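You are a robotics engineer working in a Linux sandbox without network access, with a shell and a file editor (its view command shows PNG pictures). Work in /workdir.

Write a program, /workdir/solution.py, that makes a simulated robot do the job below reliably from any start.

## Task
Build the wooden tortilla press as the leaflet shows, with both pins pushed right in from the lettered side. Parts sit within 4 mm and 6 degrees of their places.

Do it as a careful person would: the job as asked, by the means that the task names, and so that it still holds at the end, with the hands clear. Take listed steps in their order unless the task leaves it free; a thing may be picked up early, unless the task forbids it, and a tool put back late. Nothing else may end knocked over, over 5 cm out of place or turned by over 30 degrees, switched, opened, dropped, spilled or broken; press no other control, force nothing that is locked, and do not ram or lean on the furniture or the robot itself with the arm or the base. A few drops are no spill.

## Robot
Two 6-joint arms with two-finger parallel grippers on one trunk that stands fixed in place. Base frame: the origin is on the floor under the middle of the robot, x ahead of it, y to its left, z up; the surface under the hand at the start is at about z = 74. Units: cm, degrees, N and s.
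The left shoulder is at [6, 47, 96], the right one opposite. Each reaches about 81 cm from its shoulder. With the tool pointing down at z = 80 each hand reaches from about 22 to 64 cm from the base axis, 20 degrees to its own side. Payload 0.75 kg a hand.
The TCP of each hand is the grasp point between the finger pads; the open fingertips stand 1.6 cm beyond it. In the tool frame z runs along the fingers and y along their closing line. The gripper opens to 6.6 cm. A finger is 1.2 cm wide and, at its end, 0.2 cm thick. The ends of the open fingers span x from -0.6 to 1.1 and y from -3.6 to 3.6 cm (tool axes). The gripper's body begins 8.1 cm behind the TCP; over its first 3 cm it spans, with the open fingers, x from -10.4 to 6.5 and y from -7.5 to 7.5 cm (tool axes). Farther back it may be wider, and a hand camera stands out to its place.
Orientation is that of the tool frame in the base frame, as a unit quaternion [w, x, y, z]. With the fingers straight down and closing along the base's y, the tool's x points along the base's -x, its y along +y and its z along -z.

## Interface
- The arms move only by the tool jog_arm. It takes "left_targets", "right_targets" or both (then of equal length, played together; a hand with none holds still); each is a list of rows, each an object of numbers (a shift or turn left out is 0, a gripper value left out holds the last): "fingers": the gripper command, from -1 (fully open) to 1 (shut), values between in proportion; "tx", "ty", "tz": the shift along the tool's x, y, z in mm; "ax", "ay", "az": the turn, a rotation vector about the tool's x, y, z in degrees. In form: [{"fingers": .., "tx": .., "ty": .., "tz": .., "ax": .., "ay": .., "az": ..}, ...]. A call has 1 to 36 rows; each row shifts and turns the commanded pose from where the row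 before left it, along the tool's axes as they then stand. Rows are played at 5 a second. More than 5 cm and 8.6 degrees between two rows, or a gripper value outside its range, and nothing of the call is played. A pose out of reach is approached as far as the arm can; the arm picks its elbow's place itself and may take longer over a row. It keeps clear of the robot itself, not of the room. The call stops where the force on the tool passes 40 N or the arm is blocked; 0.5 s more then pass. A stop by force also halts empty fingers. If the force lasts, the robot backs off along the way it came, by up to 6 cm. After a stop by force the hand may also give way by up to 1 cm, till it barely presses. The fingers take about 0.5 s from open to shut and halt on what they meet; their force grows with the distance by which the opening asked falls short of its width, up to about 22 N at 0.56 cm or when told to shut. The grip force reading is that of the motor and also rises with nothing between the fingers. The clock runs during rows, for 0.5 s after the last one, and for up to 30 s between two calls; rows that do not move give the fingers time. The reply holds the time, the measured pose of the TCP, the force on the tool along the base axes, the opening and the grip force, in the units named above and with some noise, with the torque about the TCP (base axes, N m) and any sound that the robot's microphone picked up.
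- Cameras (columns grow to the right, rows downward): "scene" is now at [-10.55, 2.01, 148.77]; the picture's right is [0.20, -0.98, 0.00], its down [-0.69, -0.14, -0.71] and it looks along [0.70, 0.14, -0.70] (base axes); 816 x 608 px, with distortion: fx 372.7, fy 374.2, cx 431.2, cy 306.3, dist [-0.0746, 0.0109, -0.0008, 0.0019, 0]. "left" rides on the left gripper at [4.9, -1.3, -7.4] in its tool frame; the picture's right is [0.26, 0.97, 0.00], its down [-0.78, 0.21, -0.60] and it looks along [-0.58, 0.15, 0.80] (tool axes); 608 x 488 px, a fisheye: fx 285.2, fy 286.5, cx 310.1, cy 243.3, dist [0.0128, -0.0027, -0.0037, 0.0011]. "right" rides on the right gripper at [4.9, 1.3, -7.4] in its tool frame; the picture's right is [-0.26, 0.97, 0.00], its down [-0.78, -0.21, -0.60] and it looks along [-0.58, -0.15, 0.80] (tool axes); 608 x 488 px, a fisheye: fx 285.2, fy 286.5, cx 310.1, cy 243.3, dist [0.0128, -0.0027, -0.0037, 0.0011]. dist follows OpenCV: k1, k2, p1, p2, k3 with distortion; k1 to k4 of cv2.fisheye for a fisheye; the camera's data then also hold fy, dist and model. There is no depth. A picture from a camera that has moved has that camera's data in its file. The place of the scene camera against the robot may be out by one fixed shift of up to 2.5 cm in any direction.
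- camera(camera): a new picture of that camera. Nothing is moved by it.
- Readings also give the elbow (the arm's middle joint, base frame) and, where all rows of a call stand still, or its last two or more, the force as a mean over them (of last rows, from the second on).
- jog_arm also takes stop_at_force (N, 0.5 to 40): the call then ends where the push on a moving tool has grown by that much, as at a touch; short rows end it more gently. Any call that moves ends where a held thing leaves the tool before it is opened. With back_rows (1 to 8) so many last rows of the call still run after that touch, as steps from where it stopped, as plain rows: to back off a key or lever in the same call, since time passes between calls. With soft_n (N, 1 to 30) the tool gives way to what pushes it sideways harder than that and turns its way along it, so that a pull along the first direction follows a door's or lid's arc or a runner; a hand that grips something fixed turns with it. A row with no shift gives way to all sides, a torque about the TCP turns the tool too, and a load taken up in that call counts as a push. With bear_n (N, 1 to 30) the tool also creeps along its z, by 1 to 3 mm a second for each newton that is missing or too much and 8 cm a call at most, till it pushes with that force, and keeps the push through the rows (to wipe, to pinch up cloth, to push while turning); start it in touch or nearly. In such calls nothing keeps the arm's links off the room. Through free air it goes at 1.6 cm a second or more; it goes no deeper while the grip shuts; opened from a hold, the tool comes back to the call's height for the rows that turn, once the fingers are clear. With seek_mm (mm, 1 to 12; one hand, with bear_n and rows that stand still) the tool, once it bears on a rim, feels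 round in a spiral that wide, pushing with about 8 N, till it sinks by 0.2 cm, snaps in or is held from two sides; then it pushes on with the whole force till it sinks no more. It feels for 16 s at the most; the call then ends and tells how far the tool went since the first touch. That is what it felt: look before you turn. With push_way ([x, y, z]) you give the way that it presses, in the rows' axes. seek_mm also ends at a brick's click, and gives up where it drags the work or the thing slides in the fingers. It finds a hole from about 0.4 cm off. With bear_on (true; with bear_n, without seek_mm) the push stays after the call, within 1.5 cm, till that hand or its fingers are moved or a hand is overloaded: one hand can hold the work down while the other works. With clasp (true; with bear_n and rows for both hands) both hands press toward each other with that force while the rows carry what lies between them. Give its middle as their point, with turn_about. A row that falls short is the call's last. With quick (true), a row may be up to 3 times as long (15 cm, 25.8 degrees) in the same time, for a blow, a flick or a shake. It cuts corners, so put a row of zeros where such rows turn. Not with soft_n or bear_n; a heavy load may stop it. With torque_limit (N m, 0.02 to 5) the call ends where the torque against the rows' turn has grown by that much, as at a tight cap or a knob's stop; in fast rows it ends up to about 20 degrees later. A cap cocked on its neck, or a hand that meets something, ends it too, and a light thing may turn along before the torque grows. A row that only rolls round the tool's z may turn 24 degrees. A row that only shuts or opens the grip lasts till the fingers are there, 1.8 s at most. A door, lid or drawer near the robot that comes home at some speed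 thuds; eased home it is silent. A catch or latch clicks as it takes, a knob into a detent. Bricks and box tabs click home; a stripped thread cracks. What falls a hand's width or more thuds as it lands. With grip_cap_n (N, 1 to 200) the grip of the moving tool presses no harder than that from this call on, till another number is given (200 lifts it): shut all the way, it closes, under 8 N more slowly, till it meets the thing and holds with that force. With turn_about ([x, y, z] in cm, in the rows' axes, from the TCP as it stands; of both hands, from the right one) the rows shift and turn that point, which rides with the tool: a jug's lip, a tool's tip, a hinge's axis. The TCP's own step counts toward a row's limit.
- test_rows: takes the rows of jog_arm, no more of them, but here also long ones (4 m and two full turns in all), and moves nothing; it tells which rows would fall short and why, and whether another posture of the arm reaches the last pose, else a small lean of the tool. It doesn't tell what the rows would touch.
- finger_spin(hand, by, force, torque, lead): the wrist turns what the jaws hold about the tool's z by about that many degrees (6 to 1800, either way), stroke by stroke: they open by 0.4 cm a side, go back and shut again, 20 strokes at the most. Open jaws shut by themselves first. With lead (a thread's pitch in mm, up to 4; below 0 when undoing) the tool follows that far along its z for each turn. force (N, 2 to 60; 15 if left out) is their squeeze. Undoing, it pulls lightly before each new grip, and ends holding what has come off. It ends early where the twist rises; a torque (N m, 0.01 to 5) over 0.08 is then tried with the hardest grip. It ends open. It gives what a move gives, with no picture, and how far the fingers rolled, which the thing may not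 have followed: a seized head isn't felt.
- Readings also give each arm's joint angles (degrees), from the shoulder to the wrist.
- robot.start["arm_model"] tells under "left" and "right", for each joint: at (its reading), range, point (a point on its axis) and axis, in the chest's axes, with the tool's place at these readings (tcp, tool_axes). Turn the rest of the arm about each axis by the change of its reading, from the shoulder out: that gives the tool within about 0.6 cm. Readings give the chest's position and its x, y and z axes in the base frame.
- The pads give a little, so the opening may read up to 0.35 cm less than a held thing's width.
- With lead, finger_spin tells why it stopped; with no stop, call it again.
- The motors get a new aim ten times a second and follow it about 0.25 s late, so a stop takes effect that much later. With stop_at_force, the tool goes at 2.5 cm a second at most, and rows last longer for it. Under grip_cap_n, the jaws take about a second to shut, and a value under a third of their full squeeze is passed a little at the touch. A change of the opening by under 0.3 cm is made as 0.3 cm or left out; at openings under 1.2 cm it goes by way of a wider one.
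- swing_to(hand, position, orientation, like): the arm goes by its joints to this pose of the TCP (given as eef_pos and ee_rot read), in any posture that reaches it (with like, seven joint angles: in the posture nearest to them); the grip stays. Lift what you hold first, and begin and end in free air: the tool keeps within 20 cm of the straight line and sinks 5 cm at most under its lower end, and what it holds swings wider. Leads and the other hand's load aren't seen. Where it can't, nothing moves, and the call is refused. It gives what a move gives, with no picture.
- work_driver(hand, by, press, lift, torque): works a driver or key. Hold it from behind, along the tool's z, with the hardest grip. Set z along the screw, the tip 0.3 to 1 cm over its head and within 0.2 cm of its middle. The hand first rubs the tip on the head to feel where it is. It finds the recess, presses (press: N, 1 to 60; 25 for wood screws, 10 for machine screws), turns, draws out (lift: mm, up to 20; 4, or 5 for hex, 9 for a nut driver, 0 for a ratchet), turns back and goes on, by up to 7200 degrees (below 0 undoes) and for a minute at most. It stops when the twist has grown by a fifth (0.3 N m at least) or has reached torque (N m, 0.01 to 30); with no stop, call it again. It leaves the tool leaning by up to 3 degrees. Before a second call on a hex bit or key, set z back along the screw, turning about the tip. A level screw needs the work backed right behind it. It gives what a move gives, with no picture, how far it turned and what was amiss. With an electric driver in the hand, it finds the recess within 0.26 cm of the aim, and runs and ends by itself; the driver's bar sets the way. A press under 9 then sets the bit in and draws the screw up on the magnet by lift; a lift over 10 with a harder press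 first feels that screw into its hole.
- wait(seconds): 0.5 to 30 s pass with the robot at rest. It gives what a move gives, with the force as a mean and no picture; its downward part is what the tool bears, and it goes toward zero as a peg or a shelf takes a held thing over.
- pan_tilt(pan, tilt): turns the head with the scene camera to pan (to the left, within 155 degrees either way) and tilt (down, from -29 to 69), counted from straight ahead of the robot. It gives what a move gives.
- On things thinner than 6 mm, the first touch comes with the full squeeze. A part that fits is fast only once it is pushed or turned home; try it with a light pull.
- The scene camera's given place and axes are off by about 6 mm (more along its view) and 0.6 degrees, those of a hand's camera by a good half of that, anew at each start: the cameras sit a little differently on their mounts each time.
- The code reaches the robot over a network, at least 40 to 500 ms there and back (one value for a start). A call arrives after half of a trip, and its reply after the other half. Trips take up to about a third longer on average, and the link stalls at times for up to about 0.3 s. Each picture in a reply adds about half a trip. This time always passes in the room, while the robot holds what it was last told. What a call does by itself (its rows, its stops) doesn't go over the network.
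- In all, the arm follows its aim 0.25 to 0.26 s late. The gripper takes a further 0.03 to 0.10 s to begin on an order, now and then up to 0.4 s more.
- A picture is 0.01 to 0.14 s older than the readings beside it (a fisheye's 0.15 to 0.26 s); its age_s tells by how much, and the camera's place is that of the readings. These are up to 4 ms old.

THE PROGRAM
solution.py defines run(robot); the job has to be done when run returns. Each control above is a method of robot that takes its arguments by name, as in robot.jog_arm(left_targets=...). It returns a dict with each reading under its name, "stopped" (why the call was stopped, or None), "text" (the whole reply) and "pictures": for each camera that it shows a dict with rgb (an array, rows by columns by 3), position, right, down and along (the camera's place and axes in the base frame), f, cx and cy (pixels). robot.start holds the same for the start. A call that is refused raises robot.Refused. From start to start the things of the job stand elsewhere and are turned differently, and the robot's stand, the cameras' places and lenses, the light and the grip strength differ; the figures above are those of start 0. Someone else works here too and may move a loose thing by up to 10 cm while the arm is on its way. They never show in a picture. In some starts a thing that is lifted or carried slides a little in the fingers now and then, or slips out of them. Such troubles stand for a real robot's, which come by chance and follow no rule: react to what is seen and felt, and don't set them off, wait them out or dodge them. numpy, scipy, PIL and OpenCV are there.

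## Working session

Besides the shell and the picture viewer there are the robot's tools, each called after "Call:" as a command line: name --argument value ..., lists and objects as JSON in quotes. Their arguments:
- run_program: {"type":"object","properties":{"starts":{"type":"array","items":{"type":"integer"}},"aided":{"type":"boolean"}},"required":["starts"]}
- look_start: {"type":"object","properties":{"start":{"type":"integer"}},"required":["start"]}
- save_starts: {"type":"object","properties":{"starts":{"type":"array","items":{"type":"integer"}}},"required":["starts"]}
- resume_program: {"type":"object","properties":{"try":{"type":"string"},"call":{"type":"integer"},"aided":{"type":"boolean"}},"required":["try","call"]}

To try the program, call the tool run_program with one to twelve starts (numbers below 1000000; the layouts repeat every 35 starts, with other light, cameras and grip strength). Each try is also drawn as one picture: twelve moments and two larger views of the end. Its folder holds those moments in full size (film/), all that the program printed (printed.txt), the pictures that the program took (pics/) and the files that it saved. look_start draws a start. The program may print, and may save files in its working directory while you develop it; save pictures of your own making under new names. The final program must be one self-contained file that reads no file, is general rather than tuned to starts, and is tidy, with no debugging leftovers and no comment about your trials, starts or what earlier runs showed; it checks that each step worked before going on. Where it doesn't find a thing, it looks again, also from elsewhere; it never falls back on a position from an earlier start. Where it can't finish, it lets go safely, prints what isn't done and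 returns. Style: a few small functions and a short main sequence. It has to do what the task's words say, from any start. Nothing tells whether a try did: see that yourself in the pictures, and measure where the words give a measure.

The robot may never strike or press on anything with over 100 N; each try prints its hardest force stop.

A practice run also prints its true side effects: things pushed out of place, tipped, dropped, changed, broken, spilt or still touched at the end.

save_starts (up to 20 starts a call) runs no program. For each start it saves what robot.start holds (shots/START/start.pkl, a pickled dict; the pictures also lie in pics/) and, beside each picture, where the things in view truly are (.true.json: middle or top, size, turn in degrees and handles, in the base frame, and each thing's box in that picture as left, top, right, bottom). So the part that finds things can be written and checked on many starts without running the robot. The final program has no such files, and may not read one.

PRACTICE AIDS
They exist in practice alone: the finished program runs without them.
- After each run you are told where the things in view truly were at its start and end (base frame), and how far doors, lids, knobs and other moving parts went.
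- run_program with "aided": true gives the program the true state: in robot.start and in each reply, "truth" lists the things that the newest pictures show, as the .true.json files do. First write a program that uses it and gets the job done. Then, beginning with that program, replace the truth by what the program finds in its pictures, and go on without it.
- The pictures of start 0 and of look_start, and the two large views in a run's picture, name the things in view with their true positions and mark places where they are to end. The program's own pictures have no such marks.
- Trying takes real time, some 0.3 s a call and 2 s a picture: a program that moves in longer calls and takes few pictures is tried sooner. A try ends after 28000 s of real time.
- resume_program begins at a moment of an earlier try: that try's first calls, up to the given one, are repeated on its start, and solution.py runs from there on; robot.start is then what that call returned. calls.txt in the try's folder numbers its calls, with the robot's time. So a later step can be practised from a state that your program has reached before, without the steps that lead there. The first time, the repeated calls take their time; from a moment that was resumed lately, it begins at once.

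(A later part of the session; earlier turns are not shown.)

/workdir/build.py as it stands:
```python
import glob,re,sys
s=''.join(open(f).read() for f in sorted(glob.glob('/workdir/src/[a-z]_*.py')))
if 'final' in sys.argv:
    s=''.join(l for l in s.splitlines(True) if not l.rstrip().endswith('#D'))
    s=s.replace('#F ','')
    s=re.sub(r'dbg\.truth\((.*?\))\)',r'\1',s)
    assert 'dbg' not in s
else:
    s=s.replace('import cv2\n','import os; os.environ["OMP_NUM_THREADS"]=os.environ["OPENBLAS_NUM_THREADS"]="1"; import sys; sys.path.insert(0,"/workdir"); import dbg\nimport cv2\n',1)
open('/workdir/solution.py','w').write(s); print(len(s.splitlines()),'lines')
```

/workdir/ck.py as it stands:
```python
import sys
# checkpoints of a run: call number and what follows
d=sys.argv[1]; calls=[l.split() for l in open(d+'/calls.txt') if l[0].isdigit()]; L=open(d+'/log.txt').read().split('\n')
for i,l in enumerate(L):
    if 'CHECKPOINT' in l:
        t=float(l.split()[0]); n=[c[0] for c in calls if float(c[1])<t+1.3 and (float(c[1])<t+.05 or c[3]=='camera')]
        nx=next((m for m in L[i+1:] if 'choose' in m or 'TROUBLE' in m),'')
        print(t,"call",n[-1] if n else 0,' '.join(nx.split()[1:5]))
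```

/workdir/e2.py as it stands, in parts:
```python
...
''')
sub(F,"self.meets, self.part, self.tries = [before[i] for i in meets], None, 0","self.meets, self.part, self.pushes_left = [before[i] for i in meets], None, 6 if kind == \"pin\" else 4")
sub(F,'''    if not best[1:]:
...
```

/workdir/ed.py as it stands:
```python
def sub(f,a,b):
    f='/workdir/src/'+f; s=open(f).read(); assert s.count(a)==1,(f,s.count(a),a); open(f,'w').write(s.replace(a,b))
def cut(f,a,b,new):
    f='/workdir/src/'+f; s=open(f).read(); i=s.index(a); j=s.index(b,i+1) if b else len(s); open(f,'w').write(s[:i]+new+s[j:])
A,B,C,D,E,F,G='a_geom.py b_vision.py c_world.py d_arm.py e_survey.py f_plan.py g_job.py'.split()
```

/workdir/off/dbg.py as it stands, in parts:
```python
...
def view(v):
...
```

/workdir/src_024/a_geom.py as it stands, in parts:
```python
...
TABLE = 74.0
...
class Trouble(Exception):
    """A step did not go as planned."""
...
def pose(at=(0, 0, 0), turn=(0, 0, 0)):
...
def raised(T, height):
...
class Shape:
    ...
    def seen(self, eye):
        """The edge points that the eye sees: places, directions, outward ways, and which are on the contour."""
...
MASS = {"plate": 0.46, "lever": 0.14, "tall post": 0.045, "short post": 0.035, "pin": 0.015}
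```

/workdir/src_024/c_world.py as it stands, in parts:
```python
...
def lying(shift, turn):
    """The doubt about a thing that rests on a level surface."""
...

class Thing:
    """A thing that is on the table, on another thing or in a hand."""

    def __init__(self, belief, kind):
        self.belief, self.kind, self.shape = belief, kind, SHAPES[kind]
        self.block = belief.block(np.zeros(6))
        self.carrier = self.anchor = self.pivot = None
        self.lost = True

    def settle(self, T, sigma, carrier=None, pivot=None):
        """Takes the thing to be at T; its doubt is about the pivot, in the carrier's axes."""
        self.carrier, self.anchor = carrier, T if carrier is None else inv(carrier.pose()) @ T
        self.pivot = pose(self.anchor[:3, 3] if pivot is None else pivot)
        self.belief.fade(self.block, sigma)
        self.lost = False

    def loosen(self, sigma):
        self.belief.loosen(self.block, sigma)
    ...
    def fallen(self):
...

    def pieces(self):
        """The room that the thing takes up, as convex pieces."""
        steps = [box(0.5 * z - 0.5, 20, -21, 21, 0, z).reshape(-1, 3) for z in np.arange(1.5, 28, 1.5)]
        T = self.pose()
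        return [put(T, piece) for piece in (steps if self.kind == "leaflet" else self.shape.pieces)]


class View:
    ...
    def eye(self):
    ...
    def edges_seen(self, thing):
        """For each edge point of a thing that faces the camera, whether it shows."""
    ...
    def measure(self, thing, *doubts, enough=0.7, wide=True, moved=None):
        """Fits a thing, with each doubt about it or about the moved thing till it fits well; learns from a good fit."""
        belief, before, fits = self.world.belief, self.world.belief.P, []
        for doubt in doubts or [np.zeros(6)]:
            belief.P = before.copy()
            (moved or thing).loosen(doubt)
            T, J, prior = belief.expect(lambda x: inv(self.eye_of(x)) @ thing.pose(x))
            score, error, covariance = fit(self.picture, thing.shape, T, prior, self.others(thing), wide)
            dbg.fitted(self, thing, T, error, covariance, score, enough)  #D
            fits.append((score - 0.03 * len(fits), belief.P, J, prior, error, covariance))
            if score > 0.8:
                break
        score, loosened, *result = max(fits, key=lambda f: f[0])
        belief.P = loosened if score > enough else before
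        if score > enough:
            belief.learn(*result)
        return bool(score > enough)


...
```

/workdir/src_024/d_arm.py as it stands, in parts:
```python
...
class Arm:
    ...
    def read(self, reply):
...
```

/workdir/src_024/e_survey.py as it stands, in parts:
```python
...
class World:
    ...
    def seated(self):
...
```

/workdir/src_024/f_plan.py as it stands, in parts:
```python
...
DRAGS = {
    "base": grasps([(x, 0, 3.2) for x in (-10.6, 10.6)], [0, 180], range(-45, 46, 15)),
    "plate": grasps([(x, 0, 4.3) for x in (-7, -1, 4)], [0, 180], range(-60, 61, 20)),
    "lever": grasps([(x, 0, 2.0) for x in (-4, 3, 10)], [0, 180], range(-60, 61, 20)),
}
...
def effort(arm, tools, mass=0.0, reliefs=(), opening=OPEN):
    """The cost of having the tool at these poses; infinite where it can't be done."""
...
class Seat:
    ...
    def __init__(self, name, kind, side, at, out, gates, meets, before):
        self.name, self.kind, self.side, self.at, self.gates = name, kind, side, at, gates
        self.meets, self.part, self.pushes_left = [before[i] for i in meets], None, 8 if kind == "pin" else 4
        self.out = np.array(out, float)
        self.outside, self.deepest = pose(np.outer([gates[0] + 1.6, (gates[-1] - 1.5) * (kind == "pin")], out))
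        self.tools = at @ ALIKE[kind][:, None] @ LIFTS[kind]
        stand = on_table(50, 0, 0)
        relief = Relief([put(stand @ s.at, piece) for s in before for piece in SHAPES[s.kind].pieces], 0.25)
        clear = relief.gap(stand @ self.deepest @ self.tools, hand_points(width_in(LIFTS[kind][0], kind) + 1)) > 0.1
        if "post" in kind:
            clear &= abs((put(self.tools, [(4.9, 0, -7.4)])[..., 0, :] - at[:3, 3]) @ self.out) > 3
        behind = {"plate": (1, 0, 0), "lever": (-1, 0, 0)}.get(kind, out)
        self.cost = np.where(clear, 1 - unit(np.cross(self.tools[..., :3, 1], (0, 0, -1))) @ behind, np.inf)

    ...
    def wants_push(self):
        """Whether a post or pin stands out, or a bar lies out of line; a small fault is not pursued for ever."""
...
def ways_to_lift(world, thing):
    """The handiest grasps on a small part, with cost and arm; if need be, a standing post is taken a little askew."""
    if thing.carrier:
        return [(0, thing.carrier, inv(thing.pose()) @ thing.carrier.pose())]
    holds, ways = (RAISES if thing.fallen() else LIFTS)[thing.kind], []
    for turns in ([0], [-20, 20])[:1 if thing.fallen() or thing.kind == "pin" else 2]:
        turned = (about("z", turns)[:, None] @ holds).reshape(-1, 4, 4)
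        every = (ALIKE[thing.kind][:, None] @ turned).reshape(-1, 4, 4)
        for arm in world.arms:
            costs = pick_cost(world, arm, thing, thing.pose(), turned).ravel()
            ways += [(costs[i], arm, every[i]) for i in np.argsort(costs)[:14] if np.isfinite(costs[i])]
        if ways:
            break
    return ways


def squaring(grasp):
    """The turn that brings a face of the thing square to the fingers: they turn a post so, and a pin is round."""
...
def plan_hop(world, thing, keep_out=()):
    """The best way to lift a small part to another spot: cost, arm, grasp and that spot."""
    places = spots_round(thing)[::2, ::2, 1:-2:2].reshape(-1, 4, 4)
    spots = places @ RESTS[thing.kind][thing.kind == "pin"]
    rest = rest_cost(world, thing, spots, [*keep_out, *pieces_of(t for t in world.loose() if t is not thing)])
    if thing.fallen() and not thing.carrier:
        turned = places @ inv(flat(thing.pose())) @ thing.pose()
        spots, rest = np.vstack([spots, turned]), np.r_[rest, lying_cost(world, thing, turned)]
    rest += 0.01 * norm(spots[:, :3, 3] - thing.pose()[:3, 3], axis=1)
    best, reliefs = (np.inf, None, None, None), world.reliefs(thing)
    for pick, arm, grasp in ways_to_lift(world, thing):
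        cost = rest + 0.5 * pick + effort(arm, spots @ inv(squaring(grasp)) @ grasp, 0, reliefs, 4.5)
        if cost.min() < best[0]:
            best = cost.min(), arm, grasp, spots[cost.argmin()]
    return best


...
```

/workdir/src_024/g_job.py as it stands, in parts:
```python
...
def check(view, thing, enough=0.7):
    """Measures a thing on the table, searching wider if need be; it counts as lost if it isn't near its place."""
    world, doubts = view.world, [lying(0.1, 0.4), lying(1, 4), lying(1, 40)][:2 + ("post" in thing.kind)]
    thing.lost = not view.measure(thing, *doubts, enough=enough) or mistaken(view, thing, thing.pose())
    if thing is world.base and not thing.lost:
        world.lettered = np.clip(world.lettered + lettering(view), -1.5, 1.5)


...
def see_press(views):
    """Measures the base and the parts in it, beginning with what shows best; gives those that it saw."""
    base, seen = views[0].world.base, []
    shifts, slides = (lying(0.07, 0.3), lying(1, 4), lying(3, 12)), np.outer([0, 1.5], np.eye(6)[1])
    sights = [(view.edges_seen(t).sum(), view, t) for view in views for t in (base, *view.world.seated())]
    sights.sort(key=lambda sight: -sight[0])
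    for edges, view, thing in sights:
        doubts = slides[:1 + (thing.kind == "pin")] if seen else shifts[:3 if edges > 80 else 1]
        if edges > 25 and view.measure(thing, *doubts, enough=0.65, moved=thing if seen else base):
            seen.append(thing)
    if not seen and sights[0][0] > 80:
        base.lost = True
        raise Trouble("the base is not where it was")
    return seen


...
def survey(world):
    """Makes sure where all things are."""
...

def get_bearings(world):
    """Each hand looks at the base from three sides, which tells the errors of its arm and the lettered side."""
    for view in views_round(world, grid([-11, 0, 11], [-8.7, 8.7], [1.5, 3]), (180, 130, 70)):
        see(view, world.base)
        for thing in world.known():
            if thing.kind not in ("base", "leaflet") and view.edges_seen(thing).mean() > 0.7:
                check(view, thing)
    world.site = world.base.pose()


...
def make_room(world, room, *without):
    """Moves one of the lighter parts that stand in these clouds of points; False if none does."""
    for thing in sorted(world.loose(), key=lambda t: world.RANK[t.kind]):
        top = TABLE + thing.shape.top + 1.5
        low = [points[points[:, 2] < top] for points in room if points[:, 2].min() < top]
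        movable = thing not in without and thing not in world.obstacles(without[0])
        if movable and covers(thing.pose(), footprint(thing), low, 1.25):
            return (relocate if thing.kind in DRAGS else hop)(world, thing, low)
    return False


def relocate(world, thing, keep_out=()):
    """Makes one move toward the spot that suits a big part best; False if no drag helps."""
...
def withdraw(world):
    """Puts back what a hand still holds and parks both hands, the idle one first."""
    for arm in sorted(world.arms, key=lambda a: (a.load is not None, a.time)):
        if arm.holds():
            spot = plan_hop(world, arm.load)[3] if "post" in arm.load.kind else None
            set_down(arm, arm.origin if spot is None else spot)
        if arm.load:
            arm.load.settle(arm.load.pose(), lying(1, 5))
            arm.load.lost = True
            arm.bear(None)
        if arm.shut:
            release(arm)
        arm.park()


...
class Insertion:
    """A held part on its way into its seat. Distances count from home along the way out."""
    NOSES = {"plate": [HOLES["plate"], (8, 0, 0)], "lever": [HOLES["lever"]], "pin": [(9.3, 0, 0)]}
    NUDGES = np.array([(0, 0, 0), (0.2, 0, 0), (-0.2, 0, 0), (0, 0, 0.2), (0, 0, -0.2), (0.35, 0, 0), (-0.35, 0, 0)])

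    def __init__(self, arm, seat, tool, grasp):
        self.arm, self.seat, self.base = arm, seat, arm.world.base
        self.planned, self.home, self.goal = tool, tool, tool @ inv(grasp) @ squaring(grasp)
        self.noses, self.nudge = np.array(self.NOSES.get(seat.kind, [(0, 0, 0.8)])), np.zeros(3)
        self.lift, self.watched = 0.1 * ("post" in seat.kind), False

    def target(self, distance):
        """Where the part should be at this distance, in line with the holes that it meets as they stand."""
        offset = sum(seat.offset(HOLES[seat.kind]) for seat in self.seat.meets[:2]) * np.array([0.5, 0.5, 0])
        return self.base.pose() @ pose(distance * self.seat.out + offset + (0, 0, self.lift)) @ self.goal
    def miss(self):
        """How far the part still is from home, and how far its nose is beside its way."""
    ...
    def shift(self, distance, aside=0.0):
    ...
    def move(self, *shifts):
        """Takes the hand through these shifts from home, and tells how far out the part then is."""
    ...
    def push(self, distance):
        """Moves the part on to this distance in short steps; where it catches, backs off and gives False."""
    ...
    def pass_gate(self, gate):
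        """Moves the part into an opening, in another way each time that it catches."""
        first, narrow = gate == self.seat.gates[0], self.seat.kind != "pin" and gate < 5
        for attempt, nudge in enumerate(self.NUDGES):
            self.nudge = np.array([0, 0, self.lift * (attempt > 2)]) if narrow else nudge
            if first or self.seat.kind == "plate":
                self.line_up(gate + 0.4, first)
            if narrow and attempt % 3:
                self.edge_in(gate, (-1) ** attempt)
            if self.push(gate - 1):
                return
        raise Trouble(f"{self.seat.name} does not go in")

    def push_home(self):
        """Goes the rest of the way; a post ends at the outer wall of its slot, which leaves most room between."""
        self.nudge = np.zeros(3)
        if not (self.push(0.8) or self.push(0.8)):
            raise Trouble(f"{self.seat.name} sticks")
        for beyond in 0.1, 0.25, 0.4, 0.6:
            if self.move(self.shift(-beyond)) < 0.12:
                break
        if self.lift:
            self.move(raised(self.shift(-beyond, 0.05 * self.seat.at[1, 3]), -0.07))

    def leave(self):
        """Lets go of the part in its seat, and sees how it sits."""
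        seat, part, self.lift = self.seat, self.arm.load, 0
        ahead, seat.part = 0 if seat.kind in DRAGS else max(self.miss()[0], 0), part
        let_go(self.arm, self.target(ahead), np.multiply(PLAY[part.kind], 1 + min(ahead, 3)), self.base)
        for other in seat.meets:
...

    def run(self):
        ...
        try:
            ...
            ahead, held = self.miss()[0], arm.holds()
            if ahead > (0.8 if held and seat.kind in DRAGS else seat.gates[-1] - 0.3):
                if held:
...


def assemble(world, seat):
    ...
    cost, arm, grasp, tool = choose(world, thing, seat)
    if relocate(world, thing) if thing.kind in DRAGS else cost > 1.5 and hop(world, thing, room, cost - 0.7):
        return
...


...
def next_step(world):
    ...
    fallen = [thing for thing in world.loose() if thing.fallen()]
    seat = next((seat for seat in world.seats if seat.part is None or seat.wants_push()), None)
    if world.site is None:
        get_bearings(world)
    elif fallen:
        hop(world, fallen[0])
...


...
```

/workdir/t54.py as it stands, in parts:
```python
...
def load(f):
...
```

```bash
cd /workdir; cat > t66.py <<'E'
import glob,re,numpy as np,collections
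rows=[]
for f in sorted(glob.glob('runs/02[1234]_start*/log.txt')):
    L=open(f).read().split('\n'); seat=None; ev=[]
    for i,l in enumerate(L):
        w=l.split()
        if len(w)>3 and w[1]=='choose': seat=' '.join(w[2:5]) if 'post' in l else None; arm=w[6]; first=True; ez=[]
        if len(w)>1 and w[1] in('SEATED','TROUBLE'): seat=None
        if seat and len(w)>3 and w[1]=='true' and ' at ' in L[i+1]:
            m=re.search(r'(\w\w) (\S+) (\S+) (\S+) \(e (\S+) (\S+) (\S+)\) y(\S+) t(\S+)',l); x,y,z,ex,ey,e=map(float,m.groups()[1:7])
            at=np.array(re.search(r'at \[(.*?)\]',L[i+1]).group(1).split(),float)
            zt=z-(4.85 if 'short' in seat else 6.25); ahead=abs(at[0])
            ev.append((seat,arm,ahead,zt,e,at[2],'CAUGHT' in L[i+2],f,first,y-np.sign(y)*3.15))
            if ahead<3.9: first=False
    rows+=ev
for seat in sorted({r[0] for r in rows}):
    r=[x for x in rows if x[0]==seat and x[2]<4.5 and x[8]]
    print(seat,len(r),'ez %.3f sd %.3f'%(np.mean([x[4] for x in r]),np.std([x[4] for x in r])),'ztrue %.3f sd %.3f'%(np.mean([x[3] for x in r]),np.std([x[3] for x in r])))
# outcome of each attempt on the gate, by the true height just before it
c=collections.defaultdict(lambda:[0,0])
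for a,b in zip(rows,rows[1:]):
    if a[7]==b[7] and a[0]==b[0] and 3.9<a[2]<4.6 and b[2]<a[2]-0.35:
        k=round(b[3],2); c[k][b[6]]+=1
for k in sorted(c): print(k,c[k])
c=collections.defaultdict(lambda:[0,0])
for a,b in zip(rows,rows[1:]):
    if a[7]==b[7] and a[0]==b[0] and 3.9<a[2]<4.6 and b[2]<a[2]-0.35:
        k=round(a[3],2); c[k][b[6]]+=1
print('before'); 
for k in sorted(c): print(k,c[k])
E
python3 t66.py
```

```text
short post 1 86 ez -0.058 sd 0.050 ztrue 0.135 sd 0.084
short post 2 88 ez -0.083 sd 0.055 ztrue 0.145 sd 0.067
tall post 1 85 ez -0.023 sd 0.059 ztrue 0.119 sd 0.088
tall post 2 78 ez -0.009 sd 0.057 ztrue 0.097 sd 0.078
-0.05 [7, 1]
0.05 [55, 6]
0.15 [78, 8]
0.25 [12, 8]
0.35 [3, 1]
0.45 [0, 2]
before
-0.05 [6, 2]
0.05 [39, 5]
0.15 [81, 11]
0.25 [23, 7]
0.35 [6, 0]
0.45 [0, 1]
```

```bash
cd /workdir; python3 sl.py runs/024_start90 0 2000 top | cut -c1-200 | head -40;  python3 sl.py runs/024_start90 640 900 | cut -c1-180 | head -70
```

```text
 0.0 left mount 0.86 [-0.14 -0.1 -0.27 -0.07 -0. 0.08]
 0.0 right mount 0.91 [0.03 -0.11 -0.11 0.05 -0.01 -0.05]
 73.5 onward 4.52
 73.5 hop short post left 0.04 inf [30.62 2.75] [26.62 2.75] [0.4 0. 6.2 0. -0. 0. ]
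 134.2 onward 4.49
 134.2 drag base left [-10.2 0. 3.2 0. -0. 0. ] [47.08 5.68 -2.96] [41.08 7.68 -77.96] 6
 183.1 dragged [-0.14 0.33 -0. 0. -0.01 0.78]
 188.3 choose short post 1 0.00 left [30.2 22.97 74. ] [0.4 0. 6.2 0. -0. 0. ] [-9.4 3.15 7.4 0. -0. 0. ]
 240.3 SEATED short post 1 [-0.17 -0.09 0. ] [-0.4 0.6 1.2] base [41.33 7.82 -77.51]
 245.3 choose short post 2 0.00 left [26.64 2.57 74. ] [0.4 0. 6.2 0. -0. 0. ] [-9.4 -3.15 7.4 0. -0. 0. ]
 297.0 SEATED short post 2 [-0.13 -0.1 0.02] [-0.3 0.8 1.7] base [41.36 7.92 -77.52]
 302.0 hop tall post right 0.76 1.00 [57.04 -8.31] [61.04 -24.31] [0. 0.36 8.83 -19.61 19.61 88.44]
 349.4 choose tall post 1 0.35 right [61.18 -24.41 74. ] [0.38 0. 9.14 0. -20. 0. ] [9.42 3.15 10.34 31.26 -0. 177.27]
 400.0 SEATED tall post 1 [0.07 0.02 0.02] [-0.4 0.2 -1.4] base [41.48 7.94 -77.51]
 406.3 hop tall post right 0.14 1.87 [58.12 -17.36] [58.12 -25.36] [-0. -0.39 9.1 -11.77 -11.77 -89.44]
 445.4 choose tall post 2 0.03 right [58.39 -25.38 74. ] [0.4 0. 9.03 0. -5. 0. ] [9.4 -3.15 10.23 7.85 -0. 179.83]
 466.0 STOPPED stopped in row 7 (right hand): the held thing left the tool; the commanded pose is now the measured one [-1.0, -1.1, 0.5]
 466.0 TROUBLE the right arm was stopped: stopped in row 7 (right hand): the held thing left the tool; the commanded pose is now the measured one
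 475.3 choose tall post 2 0.02 right [58.29 -25.36 74. ] [0.4 0. 9.03 0. -5. 0. ] [9.4 -3.15 10.23 7.85 -0. 179.83]
 509.6 CAUGHT tall post 2 2.80
 520.2 edge in -1
 547.6 SEATED tall post 2 [-0.01 -0.02 0.01] [0. 0.2 0.4] base [41.49 7.92 -77.64]
 553.8 onward 0.91
 553.8 choose plate 0.10 left [48.12 38.68 74. ] [-1.09 0. 4.23 -15.69 0. 179.32] [-1.09 0. 7.03 -15.69 0. 179.32]
 593.2 STOPPED stopped in row 28 (left hand): the held thing left the tool; the commanded pose is now the measured one [-1.8, 0.8, -0.4]
 593.2 SOUND ['heard: thud']
 593.2 TROUBLE the left arm was stopped: stopped in row 28 (left hand): the held thing left the tool; the commanded pose is now the measured one
 676.0 onward 5.59
 676.0 drag plate left [-1.4 0. 4.3 0. -0. 180. ] [51.57 27.21 107.6 ] [49.57 41.21 137.6 ] 8
 698.1 TROUBLE the plate is not where it was
 774.4 onward 5.59
 774.4 drag plate left [-1.4 0. 4.3 0. -0. 180. ] [51.61 27.21 107.74] [49.61 41.21 137.74] 8
 793.2 TROUBLE the plate is not where it was
 870.1 onward 5.58
 870.1 drag plate left [-1.4 0. 4.3 0. -0. 180. ] [51.64 27.23 107.79] [49.64 41.23 137.79] 8
 891.5 TROUBLE the plate is not where it was
 968.3 onward 5.58
 968.3 drag plate left [-1.4 0. 4.3 0. -0. 180. ] [51.65 27.24 107.65] [49.65 41.24 137.65] 8
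 990.0 TROUBLE the plate is not where it was
1066.0 onward 5.58
 640.8 vantage right [34.21 -16.11 90.18 6.02 -22.47 29.59]
 646.9 label -1 1.19 0.37
 646.9 find plate 0.40 next 0.00 at [104.8 -16. 76.6] up 1.0 yaw 84 err [53.22 -41.69 -1.6 -25.65]
 646.9 vantage right [32.17 -33.81 90.18 -3.01 -22.87 -14.8 ]
 652.5 find plate 0.27 next 0.24 at [104.4 -38.4 76.6] up 1.0 yaw -86 err [52.76 -64.15 -1.6 164.49]
 657.5 vantage right [43.39 -18.95 91.82 27.41 -27.41 86.94]
 663.5 find plate 0.58 next 0.56 at [51.4 31.6 76.6] up 1.0 yaw -82 err [-0.17 5.87 -1.6 167.64]
 663.5 vantage right [43.39 -44.8 90.18 18.04 -18.04 88.68]
 669.8 find plate 0.30 next 0.23 at [104.4 -28. 76.6] up 1.0 yaw 91 err [52.77 -53.74 -1.6 -19.4 ]
 676.0 label -1 1.42 0.48
 676.0 find plate 0.58 next 0.45 at [52. 25.5 76.6] up 1.0 yaw 107 err [0.41 -0.17 -1.6 -2.76]
 676.0 label -1 1.42 0.50
 676.0 find plate 0.62 next 0.24 at [51.9 25.5 76.6] up 1.0 yaw 109 err [0.25 -0.19 -1.6 -0.87]
 676.0 label -1 1.43 0.49
 676.0 find plate 0.61 next 0.44 at [52. 25.6 76.6] up 1.0 yaw 107 err [0.4 -0.1 -1.6 -2.82]
 676.0 plan plate here inf best 0.09
 676.0 onward 5.59
 676.0 drag plate left [-1.4 0. 4.3 0. -0. 180. ] [51.57 27.21 107.6 ] [49.57 41.21 137.6 ] 8
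 698.1 pic 104 plate 0.34 n 219 e [0.14 -0.16 0.07 -0.04 0.21 -0.02]
 698.1 pic 104 plate 0.39 n 219 e [-0.12 0.71 -0.17 0.29 -0.08 2.74]
 698.1 TROUBLE the plate is not where it was
 703.0 label -1 1.44 0.49
 703.0 find plate 0.61 next 0.44 at [52. 25.6 76.6] up 1.0 yaw 107 err [0.41 -0.13 -1.6 -2.73]
 703.0 vantage left [32.9 11.24 91.85 -0. -35. -0. ]
 712.1 find plate 0.63 next 0.59 at [54.5 27.9 76.6] up 1.0 yaw 107 err [2.86 2.24 -1.6 -3.45]
 712.1 vantage left [32.06 36.24 90.24 -0. -23. -0. ]
 717.9 find plate 0.46 next 0.33 at [53.4 27.6 76.6] up 1.0 yaw -73 err [1.76 1.85 -1.6 176.73]
 722.5 vantage left [43.24 19.1 91.85 -27.41 -27.41 -86.94]
 728.4 find plate 0.38 next 0.25 at [52. 23.3 76.6] up 1.0 yaw 121 err [0.38 -2.43 -1.6 10.72]
 728.4 vantage left [43.24 44.94 90.24 -18.04 -18.04 -88.68]
 734.1 find plate 0.59 next 0.49 at [105.8 31.1 76.6] up 1.0 yaw 89 err [54.16 5.4 -1.6 -21.03]
 740.1 vantage right [34.21 -16.11 90.18 6.02 -22.47 29.59]
 746.0 label -1 1.20 0.36
 746.0 find plate 0.36 next 0.00 at [105.1 -15.8 76.6] up 1.0 yaw 88 err [53.55 -41.52 -1.6 -21.74]
 746.0 vantage right [32.17 -33.81 90.18 -3.01 -22.87 -14.8 ]
 751.6 find plate 0.27 next 0.24 at [104.4 -38.6 76.6] up 1.0 yaw -85 err [52.78 -64.34 -1.6 165.18]
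 756.7 vantage right [43.39 -18.95 91.82 27.41 -27.41 86.94]
 762.5 find plate 0.59 next 0.37 at [51.6 31.2 76.6] up 1.0 yaw -81 err [0.04 5.48 -1.6 168.55]
 762.5 vantage right [43.39 -44.8 90.18 18.04 -18.04 88.68]
 768.6 find plate 0.33 next 0.24 at [104.6 -28.4 76.6] up 1.0 yaw 90 err [52.99 -54.11 -1.6 -20.16]
 774.4 label -1 1.44 0.48
 774.4 find plate 0.62 next 0.45 at [52. 25.6 76.6] up 1.0 yaw 107 err [0.38 -0.15 -1.6 -2.88]
 774.4 label -1 1.42 0.50
 774.4 find plate 0.65 next 0.38 at [54. 26.3 76.6] up 1.0 yaw 107 err [2.38 0.55 -1.6 -2.63]
 774.4 label -1 1.46 0.49
 774.4 find plate 0.62 next 0.44 at [52. 25.6 76.6] up 1.0 yaw 107 err [0.44 -0.1 -1.6 -2.7 ]
 774.4 plan plate here inf best 0.09
 774.4 onward 5.59
 774.4 drag plate left [-1.4 0. 4.3 0. -0. 180. ] [51.61 27.21 107.74] [49.61 41.21 137.74] 8
 793.2 pic 117 plate 0.31 n 222 e [0.13 -0.15 0.14 -0.07 0.21 -0.17]
 793.2 pic 117 plate 0.37 n 222 e [0.21 0.57 -0.39 0.57 0.4 1.54]
 793.2 TROUBLE the plate is not where it was
 798.0 label -1 1.46 0.49
 798.0 find plate 0.61 next 0.44 at [52.1 25.6 76.6] up 1.0 yaw 108 err [0.48 -0.11 -1.6 -2.25]
 798.0 vantage left [32.9 11.24 91.85 -0. -35. -0. ]
 807.4 find plate 0.63 next 0.60 at [54.6 27.9 76.6] up 1.0 yaw 107 err [2.99 2.16 -1.6 -3.41]
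 807.4 vantage left [32.06 36.24 90.24 -0. -23. -0. ]
 813.3 find plate 0.49 next 0.31 at [53.5 27.5 76.6] up 1.0 yaw -74 err [1.88 1.79 -1.6 176.24]
 817.9 vantage left [43.24 19.1 91.85 -27.41 -27.41 -86.94]
 823.7 find plate 0.47 next 0.24 at [52.7 23.9 76.6] up 1.0 yaw 112 err [1.14 -1.77 -1.6 2.48]
 823.7 vantage left [43.24 44.94 90.24 -18.04 -18.04 -88.68]
 829.4 find plate 0.61 next 0.49 at [106. 31. 76.6] up 1.0 yaw 89 err [54.42 5.29 -1.6 -20.56]
 835.2 vantage right [34.21 -16.11 90.18 6.02 -22.47 29.59]
 841.1 label -1 1.16 0.36
 841.1 find plate 0.39 next 0.00 at [104.9 -15.6 76.6] up 1.0 yaw 92 err [53.32 -41.3 -1.6 -17.75]
 841.1 vantage right [32.17 -33.81 90.18 -3.01 -22.87 -14.8 ]
 846.7 find plate 0.28 next 0.25 at [104.5 -38.4 76.6] up 1.0 yaw -86 err [52.89 -64.09 -1.6 164.22]
 851.8 vantage right [43.39 -18.95 91.82 27.41 -27.41 86.94]
 857.7 find plate 0.60 next 0.36 at [51.8 31.5 76.6] up 1.0 yaw -81 err [0.21 5.82 -1.6 168.51]
 857.7 vantage right [43.39 -44.8 90.18 18.04 -18.04 88.68]
```

View /workdir/runs/024_start90/film.png

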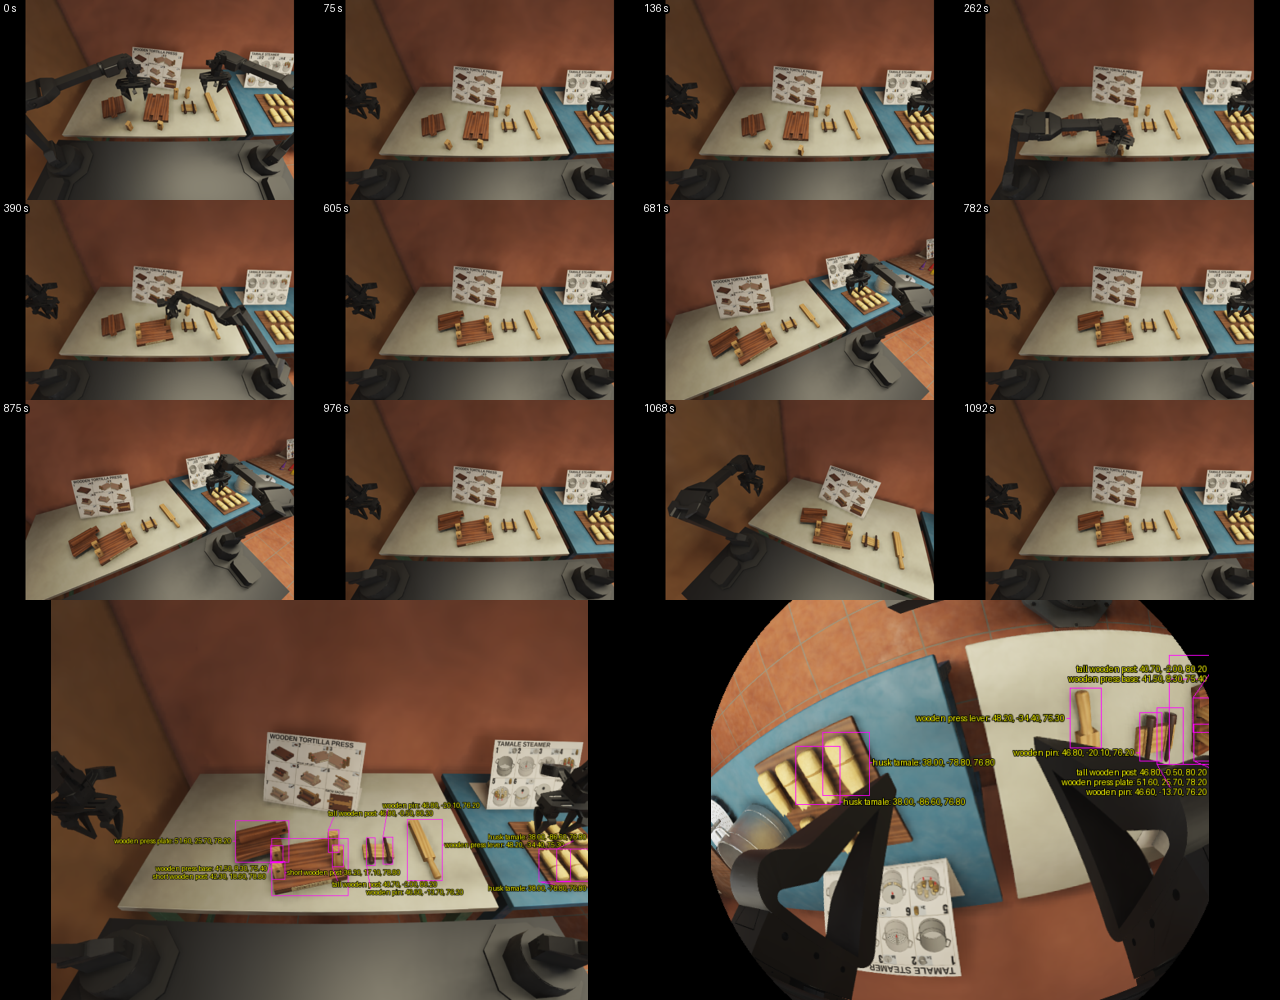

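```bash
cd /workdir; cat > t67.py <<'E'
import glob,re
n=0
for f in sorted(glob.glob('runs/0[12]*_start*/log.txt')):
    L=open(f).read().split('\n'); g=None; grips=0; out=[]
    for i,l in enumerate(L):
        w=l.split()
        if len(w)>2 and w[1] in('choose','hop','drag','poke','rake'): what=' '.join(w[1:5])[:24]; g=None; at=None
        if len(w)>2 and w[1]=='gripped': g=float(w[0]); grips+=1
        if len(w)>2 and w[1]=='at' and w[2]!='tap': at=re.search(r'\[(.*?)\]',l).group(1)
        if 'STOPPED' in l and 'left the tool' in l: out.append('%s grip#%d t=%s +%.1fs %s %s %s'%(what,grips,w[0],float(w[0])-g if g else -1,re.search(r'row \d+',l).group(0),at,'THUD' if 'thud' in L[i+1] else ''))
    if grips>3: n+=1; print(f.split('/')[1],grips,' || '.join(out))
E
python3 t67.py | awk 'NF>2'; python3 t67.py | wc -l
```

```text
018_start49 5 choose short post 2 grip#5 t=327.0 +4.6s row 5 None 
018_start53 21 choose tall post 2 grip#16 t=1031.9 +11.7s row 7  0.05 -0.08 -0.25 
022_start69 12 choose plate 0.43 left grip#8 t=445.6 +2.2s row 7 None 
023_start73 13 choose plate 0.54 left grip#8 t=416.4 +2.1s row 6 None 
023_start74 12 choose short post 2 grip#3 t=247.5 +5.6s row 10 None 
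023_start78 13 choose plate 0.43 left grip#8 t=480.3 +2.4s row 7 None 
024_start105 8 poke short post 1 grip#5 t=519.3 +-1.0s row 5 None 
024_start82 12 choose lever 1.02 right grip#10 t=713.9 +2.1s row 6 None 
024_start90 10 choose tall post 2 grip#8 t=466.0 +2.6s row 7 None  || choose plate 0.10 left grip#10 t=593.2 +9.8s row 28 None THUD
024_start97 12 choose lever 0.79 right grip#10 t=862.6 +2.4s row 7 None 
51
```

```bash
cd /workdir; python3 sl.py runs/024_start104 0 2000 top | cut -c1-160 | tail -32; python3 sl.py runs/024_start104 1130 1180 all | grep -E "pin|INSPECT" | cut -c1-200
```

```text
 454.5 SEATED tall post 2 [-0.05 -0.03 -0.01] [-0. -0.3 0.6] base [40.81 5.22 -98.99]
 460.1 choose plate 0.35 left [58.54 50.53 74. ] [-1.08 0. 4.16 -31.26 0. 177.27] [-1.08 0. 6.96 -31.26 0. 177.27]
 530.1 CAUGHT plate 2.50
 541.1 edge in -1
 563.8 SEATED plate [-0.13 0.1 -0. ] [0. 0. 0.2] base [40.76 5.4 -98.88]
 575.9 choose pin 1 1.33 right [51.92 -14.93 76.2 ] [-0.7 0. 0.73 0. -5. 0. ] [-9.43 -4.95 7.14 27.24 19.61 86.39]
 616.9 CAUGHT pin 1 8.30
 671.9 SEATED pin 1 [-0.21 -6.01 -0.44] [-0.6 -3.2 1.2] base [40.84 5.48 -98.68]
 684.2 poke pin 1 [-0.18 -6.02 -0.22] ('left', array([-0.62, -12.19, -8.68]))
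 713.4 SEATED pin 1 [-0.09 -2.85 -0.12] [-0.2 0.3 0.5] base [40.83 5.44 -98.48]
 718.3 poke pin 1 [-0.12 -2.85 -0.14] ('left', array([-0.63, -12.2 , -8.74]))
 743.4 SEATED pin 1 [-0.09 -0.26 -0.02] [0. -0.1 0.7] base [40.88 5.38 -99.2 ]
 748.5 poke plate [-0.12 0.23 0. ] ('left', array([-23.62, 13.63, -12.01]))
 774.1 SEATED plate [-0.14 0.16 -0.01] [0. 0. -0.3] base [40.95 5.23 -99.51]
 780.3 poke pin 1 [-0.15 -0.28 -0.01] ('left', array([-29.94, 2.06, 167.89]))
 808.3 SEATED pin 1 [-0.09 0.03 -0.01] [0. -0. 0.1] base [40.98 5.32 -99.67]
 816.3 onward 8.35
 816.3 rake lever
 864.5 choose lever 0.93 right [64.04 -23.47 74.01] [2.26 0. 1.83 0. 25. 0. ] [0.71 0. 9.83 0. 25. 0. ]
 917.8 SEATED lever [0.12 0.09 0. ] [-0. 0. 0.] base [40.98 5.41 -99.62]
 931.1 choose pin 2 0.74 right [50.88 -8.34 76.2 ] [-0.7 -0.18 0.68 15. -0. -0. ] [9.8 -4.95 10. 0. -0. 90. ]
 978.2 SEATED pin 2 [-0.21 -5.79 -0.27] [0.2 -2.6 -1.5] base [40.94 5.33 -99.87]
 989.3 poke pin 2 [-0.11 -5.79 -0.1 ] ('left', array([-0.84, -12.31, -9.77]))
1020.1 SEATED pin 2 [0.07 -2.51 -0.26] [-0.4 0.1 0.1] base [40.95 5.3 -99.58]
1026.4 poke pin 2 [0.06 -2.51 -0.26] ('left', array([-0.8 , -12.42, -9.72]))
1056.8 SEATED pin 2 [0.01 0.16 -0.1 ] [-0.1 -0. -0.3] base [40.97 5.31 -99.64]
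1063.0 poke plate [-0.08 0.24 -0.05] ()
1102.8 INSPECT short1 0.43 short2 0.37 tall1 0.53 tall2 0.36 plate 0.72 pin1 0.45 lever 0.63 pin2 0.30
1108.5 poke lever [0.2 0.16 0. ] ('right', array([20.8 , -25.5 , 78.52]))
1128.9 SEATED lever [-0.11 0.16 -0. ] [-0. 0. 0.7] base [41.04 5.29 -99.8 ]
1171.0 INSPECT short1 0.61 short2 0.51 tall1 0.54 tall2 0.32 plate 0.76 pin1 7.85 lever 0.43 pin2 0.29
1176.9 real s 1855.64
1134.2 pic 225 pin rest 0.91 n 138 e [0.01 0.06 -0.09 0.01 0.01 0.02]
1142.7 pic 226 pin 0.86 n 39 e [0.08 0.06 -0. 0.11 -0. 0.06]
1142.7 pic 226 pin 0.95 n 35 e [0.05 0.02 0.01 -0.01 -0.03 0. ]
1151.9 pic 227 pin 0.94 n 39 e [-0.03 -0.04 0.04 0.01 0.24 0.19]
1151.9 pic 227 pin 0.76 n 38 e [-0.04 -0.04 0.01 -0.04 0.07 0.33]
1151.9 pic 227 pin 0.81 n 38 e [2.98 -0.29 0.11 -0.02 -0.66 -1.89]
1164.2 pic 228 pin 0.92 n 37 e [-0.01 0.03 -0. 0.07 0. -0.1 ]
1171.0 pic 229 pin 0.91 n 35 e [0.01 -0.05 0.06 0.07 -0.11 0.3 ]
1171.0 INSPECT short1 0.61 short2 0.51 tall1 0.54 tall2 0.32 plate 0.76 pin1 7.85 lever 0.43 pin2 0.29
1176.9 pic 230 pin rest 0.92 n 136 e [0.04 0.05 -0.09 0. 0.01 -0.01]
```

```bash
cd /workdir; cat > t68.py <<'E'
import glob,re,collections
for f in sorted(glob.glob('runs/02[34]_start*/log.txt')):
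    L=open(f).read().split('\n'); pics=collections.OrderedDict(); seated=set(); out=[]
    for l in L:
        w=l.split()
        if len(w)>3 and w[1]=='SEATED': seated.add(' '.join(w[2:4]) if 'post' in l else w[2])
        m=re.search(r'(\S+) +pic (\d+) ([a-z ]+) (\S+) n (\d+)',l)
        if m and m[3] in seated and float(m[4])<0.65: out.append('%s:%s%s/%s'%(m[2],m[3][:2],m[4][1:],m[5]))
    print(f.split('/')[1][4:],' '.join(out)[:600])
E
python3 t68.py
```

```text
start63 
start67 160:ta.60/87 186:sh.61/50
start70 220:pl.64/186 224:sh.29/38
start71 155:pi.64/27 157:pi.62/27 166:ta.48/65 166:le.40/49 181:pl.52/74 188:pl.61/120 190:pl.61/120 191:pl.62/155 196:pi.35/35
start72 186:pl.49/77 197:pl.64/100
start73 90:sh.64/71 198:pl.60/126
start74 152:sh.60/27 221:pl.63/152
start75 173:pl.61/84 177:pl.64/120 180:pl.62/160
start76 
start77 169:pl.51/73 173:pl.49/126 175:pl.54/109 176:pl.64/137 178:pl.62/137 179:pl.64/159
start78 182:pl.60/84
start79 171:pl.53/81 175:pl.64/122 180:pl.61/125 181:pl.62/151
start100 177:pl.64/144
start103 36:sh.61/134
start104 213:pl.57/148 228:sh.58/38
start105 59:sh.27/119 60:sh.45/126 61:sh.45/162 63:sh.38/127 65:sh.29/64 79:sh.51/35 80:sh.47/41 85:sh.45/89 86:sh.42/89 87:sh.29/89 88:sh.27/89 89:sh.26/89 90:sh.31/89 91:sh.30/89 92:sh.47/92 98:sh.30/129 100:sh.28/129 102:sh.29/129 104:sh.31/98 106:sh.21/125 108:sh.20/129 110:sh.18/100 112:sh.15/82 114:sh.12/84 116:sh.20/92 118:sh.14/105 120:sh.15/89 122:sh.16/92 124:sh.14/95 126:sh.17/108 128:sh.13/112 130:sh.14/100 132:sh.16/98 134:sh.12/110 136:sh.15/100 138:sh.15/103 140:sh.15/102 142:sh.13/110 146:sh.26/125 147:sh.35/118 148:sh.44/105 149:sh.35/126 151:sh.56/140 153:sh.38/125 154:sh.35/118 155:s
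start109 196:pl.62/112 207:pl.64/151
start114 23:sh.45/126 30:sh.63/120 154:pl.56/30 156:pl.52/91 162:pl.64/127 163:pl.60/146 165:pl.60/127 166:pl.59/157 168:pl.63/168 168:pl.63/168 176:pl.55/130
start82 201:pl.64/88 201:le.52/31
start84 
start85 128:ta.57/94 130:ta.64/94 132:ta.61/94 173:pl.63/92
start90 
start97 220:sh.45/35 262:sh.38/29 264:sh.41/22 268:sh.38/25 270:sh.38/26 272:sh.56/19
start98 259:pl.62/54 263:pl.61/36 265:pl.64/29 267:pl.50/95
```

```bash
cd /workdir; python3 - <<'E'
from ed import *
# --- posts: height and retries
sub(G,'''    NUDGES = np.array([(0, 0, 0), (0.2, 0, 0), (-0.2, 0, 0), (0, 0, 0.2), (0, 0, -0.2), (0.35, 0, 0), (-0.35, 0, 0)])
''','''    NUDGES = np.array([(0, 0, 0), (0.2, 0, 0), (-0.2, 0, 0), (0, 0, 0.2), (0, 0, -0.2), (0.35, 0, 0), (-0.35, 0, 0)])
    RISES = np.outer([0, -1.5, 1.5, -3, -1.5, 3, 0], (0, 0, 1))
    STAYS_FROM = {"short post": 1.9, "tall post": 1.9, "plate": 0.8, "lever": 0.8, "pin": 6.7}
''')
sub(G,'self.lift, self.watched = 0.1 * ("post" in seat.kind), False','self.lift, self.watched = 0.05 * ("post" in seat.kind), False')
sub(G,'''        for attempt, nudge in enumerate(self.NUDGES):
            self.nudge = np.array([0, 0, self.lift * (attempt > 2)]) if narrow else nudge
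''','''        for attempt, self.nudge in enumerate(self.lift * self.RISES if narrow else self.NUDGES):
''')
sub(G,'''        self.nudge = np.zeros(3)
        if not (self.push(0.8) or self.push(0.8)):
            raise Trouble(f"{self.seat.name} sticks")
''','''        for self.nudge in self.lift * self.RISES[[0, 3, 2]]:
            if self.push(0.8):
                break
        else:
            raise Trouble(f"{self.seat.name} sticks")
''')
sub(G,'self.move(raised(self.shift(-beyond, 0.05 * self.seat.at[1, 3]), -0.07))','self.move(self.shift(-beyond, 0.05 * self.seat.at[1, 3]))')
sub(G,'''            if ahead > (0.8 if held and seat.kind in DRAGS else seat.gates[-1] - 0.3):''','''            if ahead > (self.STAYS_FROM[seat.kind] if held else seat.gates[-1] - 0.3):''')
sub(G,'''        ahead, seat.part = 0 if seat.kind in DRAGS else max(self.miss()[0], 0), part
''','''        ahead = 0 if seat.kind in DRAGS else max(self.miss()[0], 0)
        seat.part, seat.pushes_left = part, 8 if seat.kind == "pin" else 4
''')
sub(F,'''[before[i] for i in meets], None, 8 if kind == "pin" else 4''','''[before[i] for i in meets], None, 0''')
# --- pin refit only on failure
sub(G,'''    shifts, slides = (lying(0.07, 0.3), lying(1, 4), lying(3, 12)), np.outer([0, 1.5], np.eye(6)[1])
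''','''    shifts, slide = (lying(0.07, 0.3), lying(1, 4), lying(3, 12)), (0, 1.5, 0, 0, 0, 0)
''')
sub(G,'''        doubts = slides[:1 + (thing.kind == "pin")] if seen else shifts[:3 if edges > 80 else 1]
        if edges > 25 and view.measure(thing, *doubts, enough=0.65, moved=thing if seen else base):
            seen.append(thing)
''','''        doubts = () if seen else shifts[:3 if edges > 80 else 1]
        if edges > 25 and (view.measure(thing, *doubts, enough=0.65, moved=base)
                           or thing.kind == "pin" and view.measure(thing, slide, enough=0.75)):
            seen.append(thing)
''')
# --- absence, dropped things
sub(C,'''        self.lost = True

    def settle''','''        self.lost, self.dropped, self.misses = True, False, 0.0

    def settle''')
sub(C,'''        self.lost = False

    def loosen''','''        self.lost, self.misses = False, 0.0

    def drop(self, T):
        """Takes the thing to have fallen from T, so that it may lie anyhow."""
        self.settle(T, lying(1, 5))
        self.lost = self.dropped = True

    def loosen''')
sub(C,'''    def pieces(self):''','''    def slides(self):
        """Whether it is a big part that lies flat on the table."""
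        return self.kind in DRAGS and self.pose()[2, 2] > 0.997 and self.pose()[2, 3] < TABLE + 0.7

    def pieces(self):''')
sub(C,'''        belief.P = loosened if score > enough else before
''','''        belief.P = loosened if score > enough else before
        thing.misses = max(thing.misses + self.edges_seen(thing).sum() * (0.55 - score), 0)
''')
sub(G,'''            arm.load.settle(arm.load.pose(), lying(1, 5))
            arm.load.lost = True
''','''            arm.load.drop(arm.load.pose())
''')
sub(G,'''if "post" in arm.load.kind else None''','''if "post" in arm.load.kind or arm.load.dropped else None''')
sub(G,'(relocate if thing.kind in DRAGS else hop)','(relocate if thing.slides() else hop)')
sub(G,'if relocate(world, thing) if thing.kind in DRAGS else cost','if relocate(world, thing) if thing.slides() else cost')
sub(F,'''[:1 if thing.fallen() or thing.kind == "pin" else 2]''','''[:1 + ("post" in thing.kind and not thing.fallen())]''')
sub(F,'effort(arm, spots @ inv(squaring(grasp)) @ grasp, 0, reliefs, 4.5)','effort(arm, spots @ inv(squaring(grasp)) @ grasp, MASS[thing.kind], reliefs, 4.5)')
sub(G,'''    world, doubts = view.world, [lying(0.1, 0.4), lying(1, 4), lying(1, 40)][:2 + ("post" in thing.kind)]
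''','''    world, doubts = view.world, [lying(0.1, 0.4), lying(1, 4), lying(1, 40)][:2 + ("post" in thing.kind)]
    doubts += [ANYHOW] * thing.dropped
''')
sub(C,'''class Thing:''','''ANYHOW = np.array([1, 1, 1, 7, 7, 7])


class Thing:''')
sub(G,'''def get_bearings(world):''','''def seek_stray(world, seat):
    """Searches the table for a part that keeps failing to show in its seat; if it is there, the seat is empty."""
    stray, seat.part.misses = Thing(world.belief, seat.kind), 0
    stray.drop(seat.part.pose())
    world.things.append(stray)
    try:
        survey(world)
    finally:
        world.things.remove(stray if stray.lost else seat.part)
        seat.part = seat.part if stray.lost else None


def get_bearings(world):''')
sub(G,'''    seat = next((seat for seat in world.seats if seat.part is None or seat.wants_push()), None)
    if world.site is None:
        get_bearings(world)
''','''    doubted = [seat for seat in world.seats if seat.part and seat.part.misses > 40]
    seat = next((seat for seat in world.seats if seat.part is None or seat.wants_push()), None)
    if world.site is None:
        get_bearings(world)
    elif doubted:
        seek_stray(world, doubted[0])
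''')
E
python3 build.py; python3 ck.py runs/024_start90 | tail -22; ls tmp/ck | grep ^90_; ls runs/024_start90/pics | tail -5; grep -n "pic 9[0-9] \|CHECK" runs/024_start90/log.txt | sed -n 1,60p | cut -c1-100 | tail -25
```

```text
1840 lines
9.0 call 3 choose short post 1
73.5 call 26 choose short post 1
134.2 call 50 choose short post 1
188.3 call 74 choose short post 1
245.3 call 108 choose short post 2
302.0 call 141 choose tall post 1
349.4 call 164 choose tall post 1
406.3 call 200 choose tall post 2
445.4 call 222 choose tall post 2
475.3 call 238 choose tall post 2
553.8 call 286 choose plate 0.10 left
602.1 call 305 TROUBLE the plate is
703.0 call 346 TROUBLE the plate is
798.0 call 386 TROUBLE the plate is
896.2 call 426 TROUBLE the plate is
994.8 call 466 TROUBLE the plate is
1092.2 call 506 
90_1092.2.pkl
90_134.2.pkl
90_188.3.pkl
90_245.3.pkl
90_302.0.pkl
90_349.4.pkl
90_406.3.pkl
90_445.4.pkl
90_475.3.pkl
90_553.8.pkl
90_602.1.pkl
90_703.0.pkl
90_73.5.pkl
90_798.0.pkl
90_896.2.pkl
90_9.0.pkl
90_994.8.pkl
544_scene.png
546_scene.json
546_scene.png
549_left.json
549_left.png
562: 612.7       pic 93 pin 0.94 n 60 e [-0.06  0.25 -0.25  0.29  0.16  0.14] sd [0.11 0.11 0.06 0.1
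563: 612.7       pic 93 pin 0.94 n 80 e [-0.05  0.02 -0.02  0.    0.05  0.24] sd [0.07 0.08 0.06 0.1
568: 629.4       pic 95 lever 0.92 n 228 e [ 0.   -0.19  0.07 -0.05 -0.06 -0.21] sd [0.04 0.12 0.04 
569: 629.4       pic 95 pin 0.94 n 52 e [-0.06 -0.09  0.01  0.   -0.   -0.11] sd [0.05 0.11 0.04 0.1
572: 635.0       pic 96 base 0.77 n 276 e [ 0.35  0.05  0.14  0.16 -0.22  0.52] sd [0.08 0.03 0.04 0
573: 635.0       pic 96 base 0.79 n 276 e [ 0.47  0.02  0.08  0.14 -0.28  0.68] sd [0.09 0.03 0.05 0
574: 635.0       pic 96 lever 0.87 n 188 e [-0.07 -0.05  0.04 -0.08 -0.01 -0.02] sd [0.05 0.15 0.04 
575: 635.0       pic 96 pin 0.94 n 52 e [ 0.06  0.03 -0.02  0.01  0.   -0.06] sd [0.07 0.14 0.04 0.1
578: 646.9       pic 97 base 0.86 n 326 e [-0.26 -0.09 -0.   -0.11  0.03  0.05] sd [0.03 0.03 0.04 0
580: 646.9       pic 97 pin rest 0.89 n 100 e [-0.02  0.1  -0.11 -0.08  0.09  0.53] sd [0.02 0.04 0.
581: 646.9       pic 97 lever 0.90 n 255 e [ 0.15  0.07  0.   -0.02 -0.09 -0.02] sd [0.05 0.04 0.05 
582: 646.9       pic 97 pin 0.88 n 95 e [-0.01  0.01  0.01 -0.01  0.   -0.24] sd [0.04 0.02 0.04 0.1
583: 646.9       pic 97 pin 0.89 n 115 e [ 0.04  0.04  0.02 -0.   -0.02 -0.34] sd [0.04 0.02 0.04 0.
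586: 652.5       pic 98 pin rest 0.89 n 114 e [-0.15 -0.06 -0.2  -0.18 -0.07  0.17] sd [0.03 0.06 0.
587: 652.5       pic 98 lever 0.87 n 261 e [-0.15  0.11  0.07 -0.07 -0.12  0.08] sd [0.04 0.02 0.04 
588: 652.5       pic 98 pin 0.92 n 112 e [ 0.01  0.07  0.01  0.01 -0.   -0.16] sd [0.05 0.03 0.05 0.
589: 652.5       pic 98 pin 0.93 n 115 e [ 0.03  0.07  0.02  0.03 -0.01  0.1 ] sd [0.05 0.04 0.05 0.
592: 663.5       pic 99 base 0.83 n 242 e [-0.05 -0.09 -0.08 -0.05  0.05 -0.16] sd [0.04 0.04 0.04 0
593: 663.5       pic 99 pin 0.82 n 61 e [-0.06  0.02 -0.01  0.01  0.    0.67] sd [0.05 0.04 0.06 0.1
594: 663.5       pic 99 pin 0.91 n 112 e [-0.12 -0.06  0.01 -0.02 -0.03  0.18] sd [0.02 0.03 0.04 0.
631: 703.0 CHECKPOINT
709: 798.0 CHECKPOINT
787: 896.2 CHECKPOINT
864: 994.8 CHECKPOINT
943:1092.2 CHECKPOINT
```

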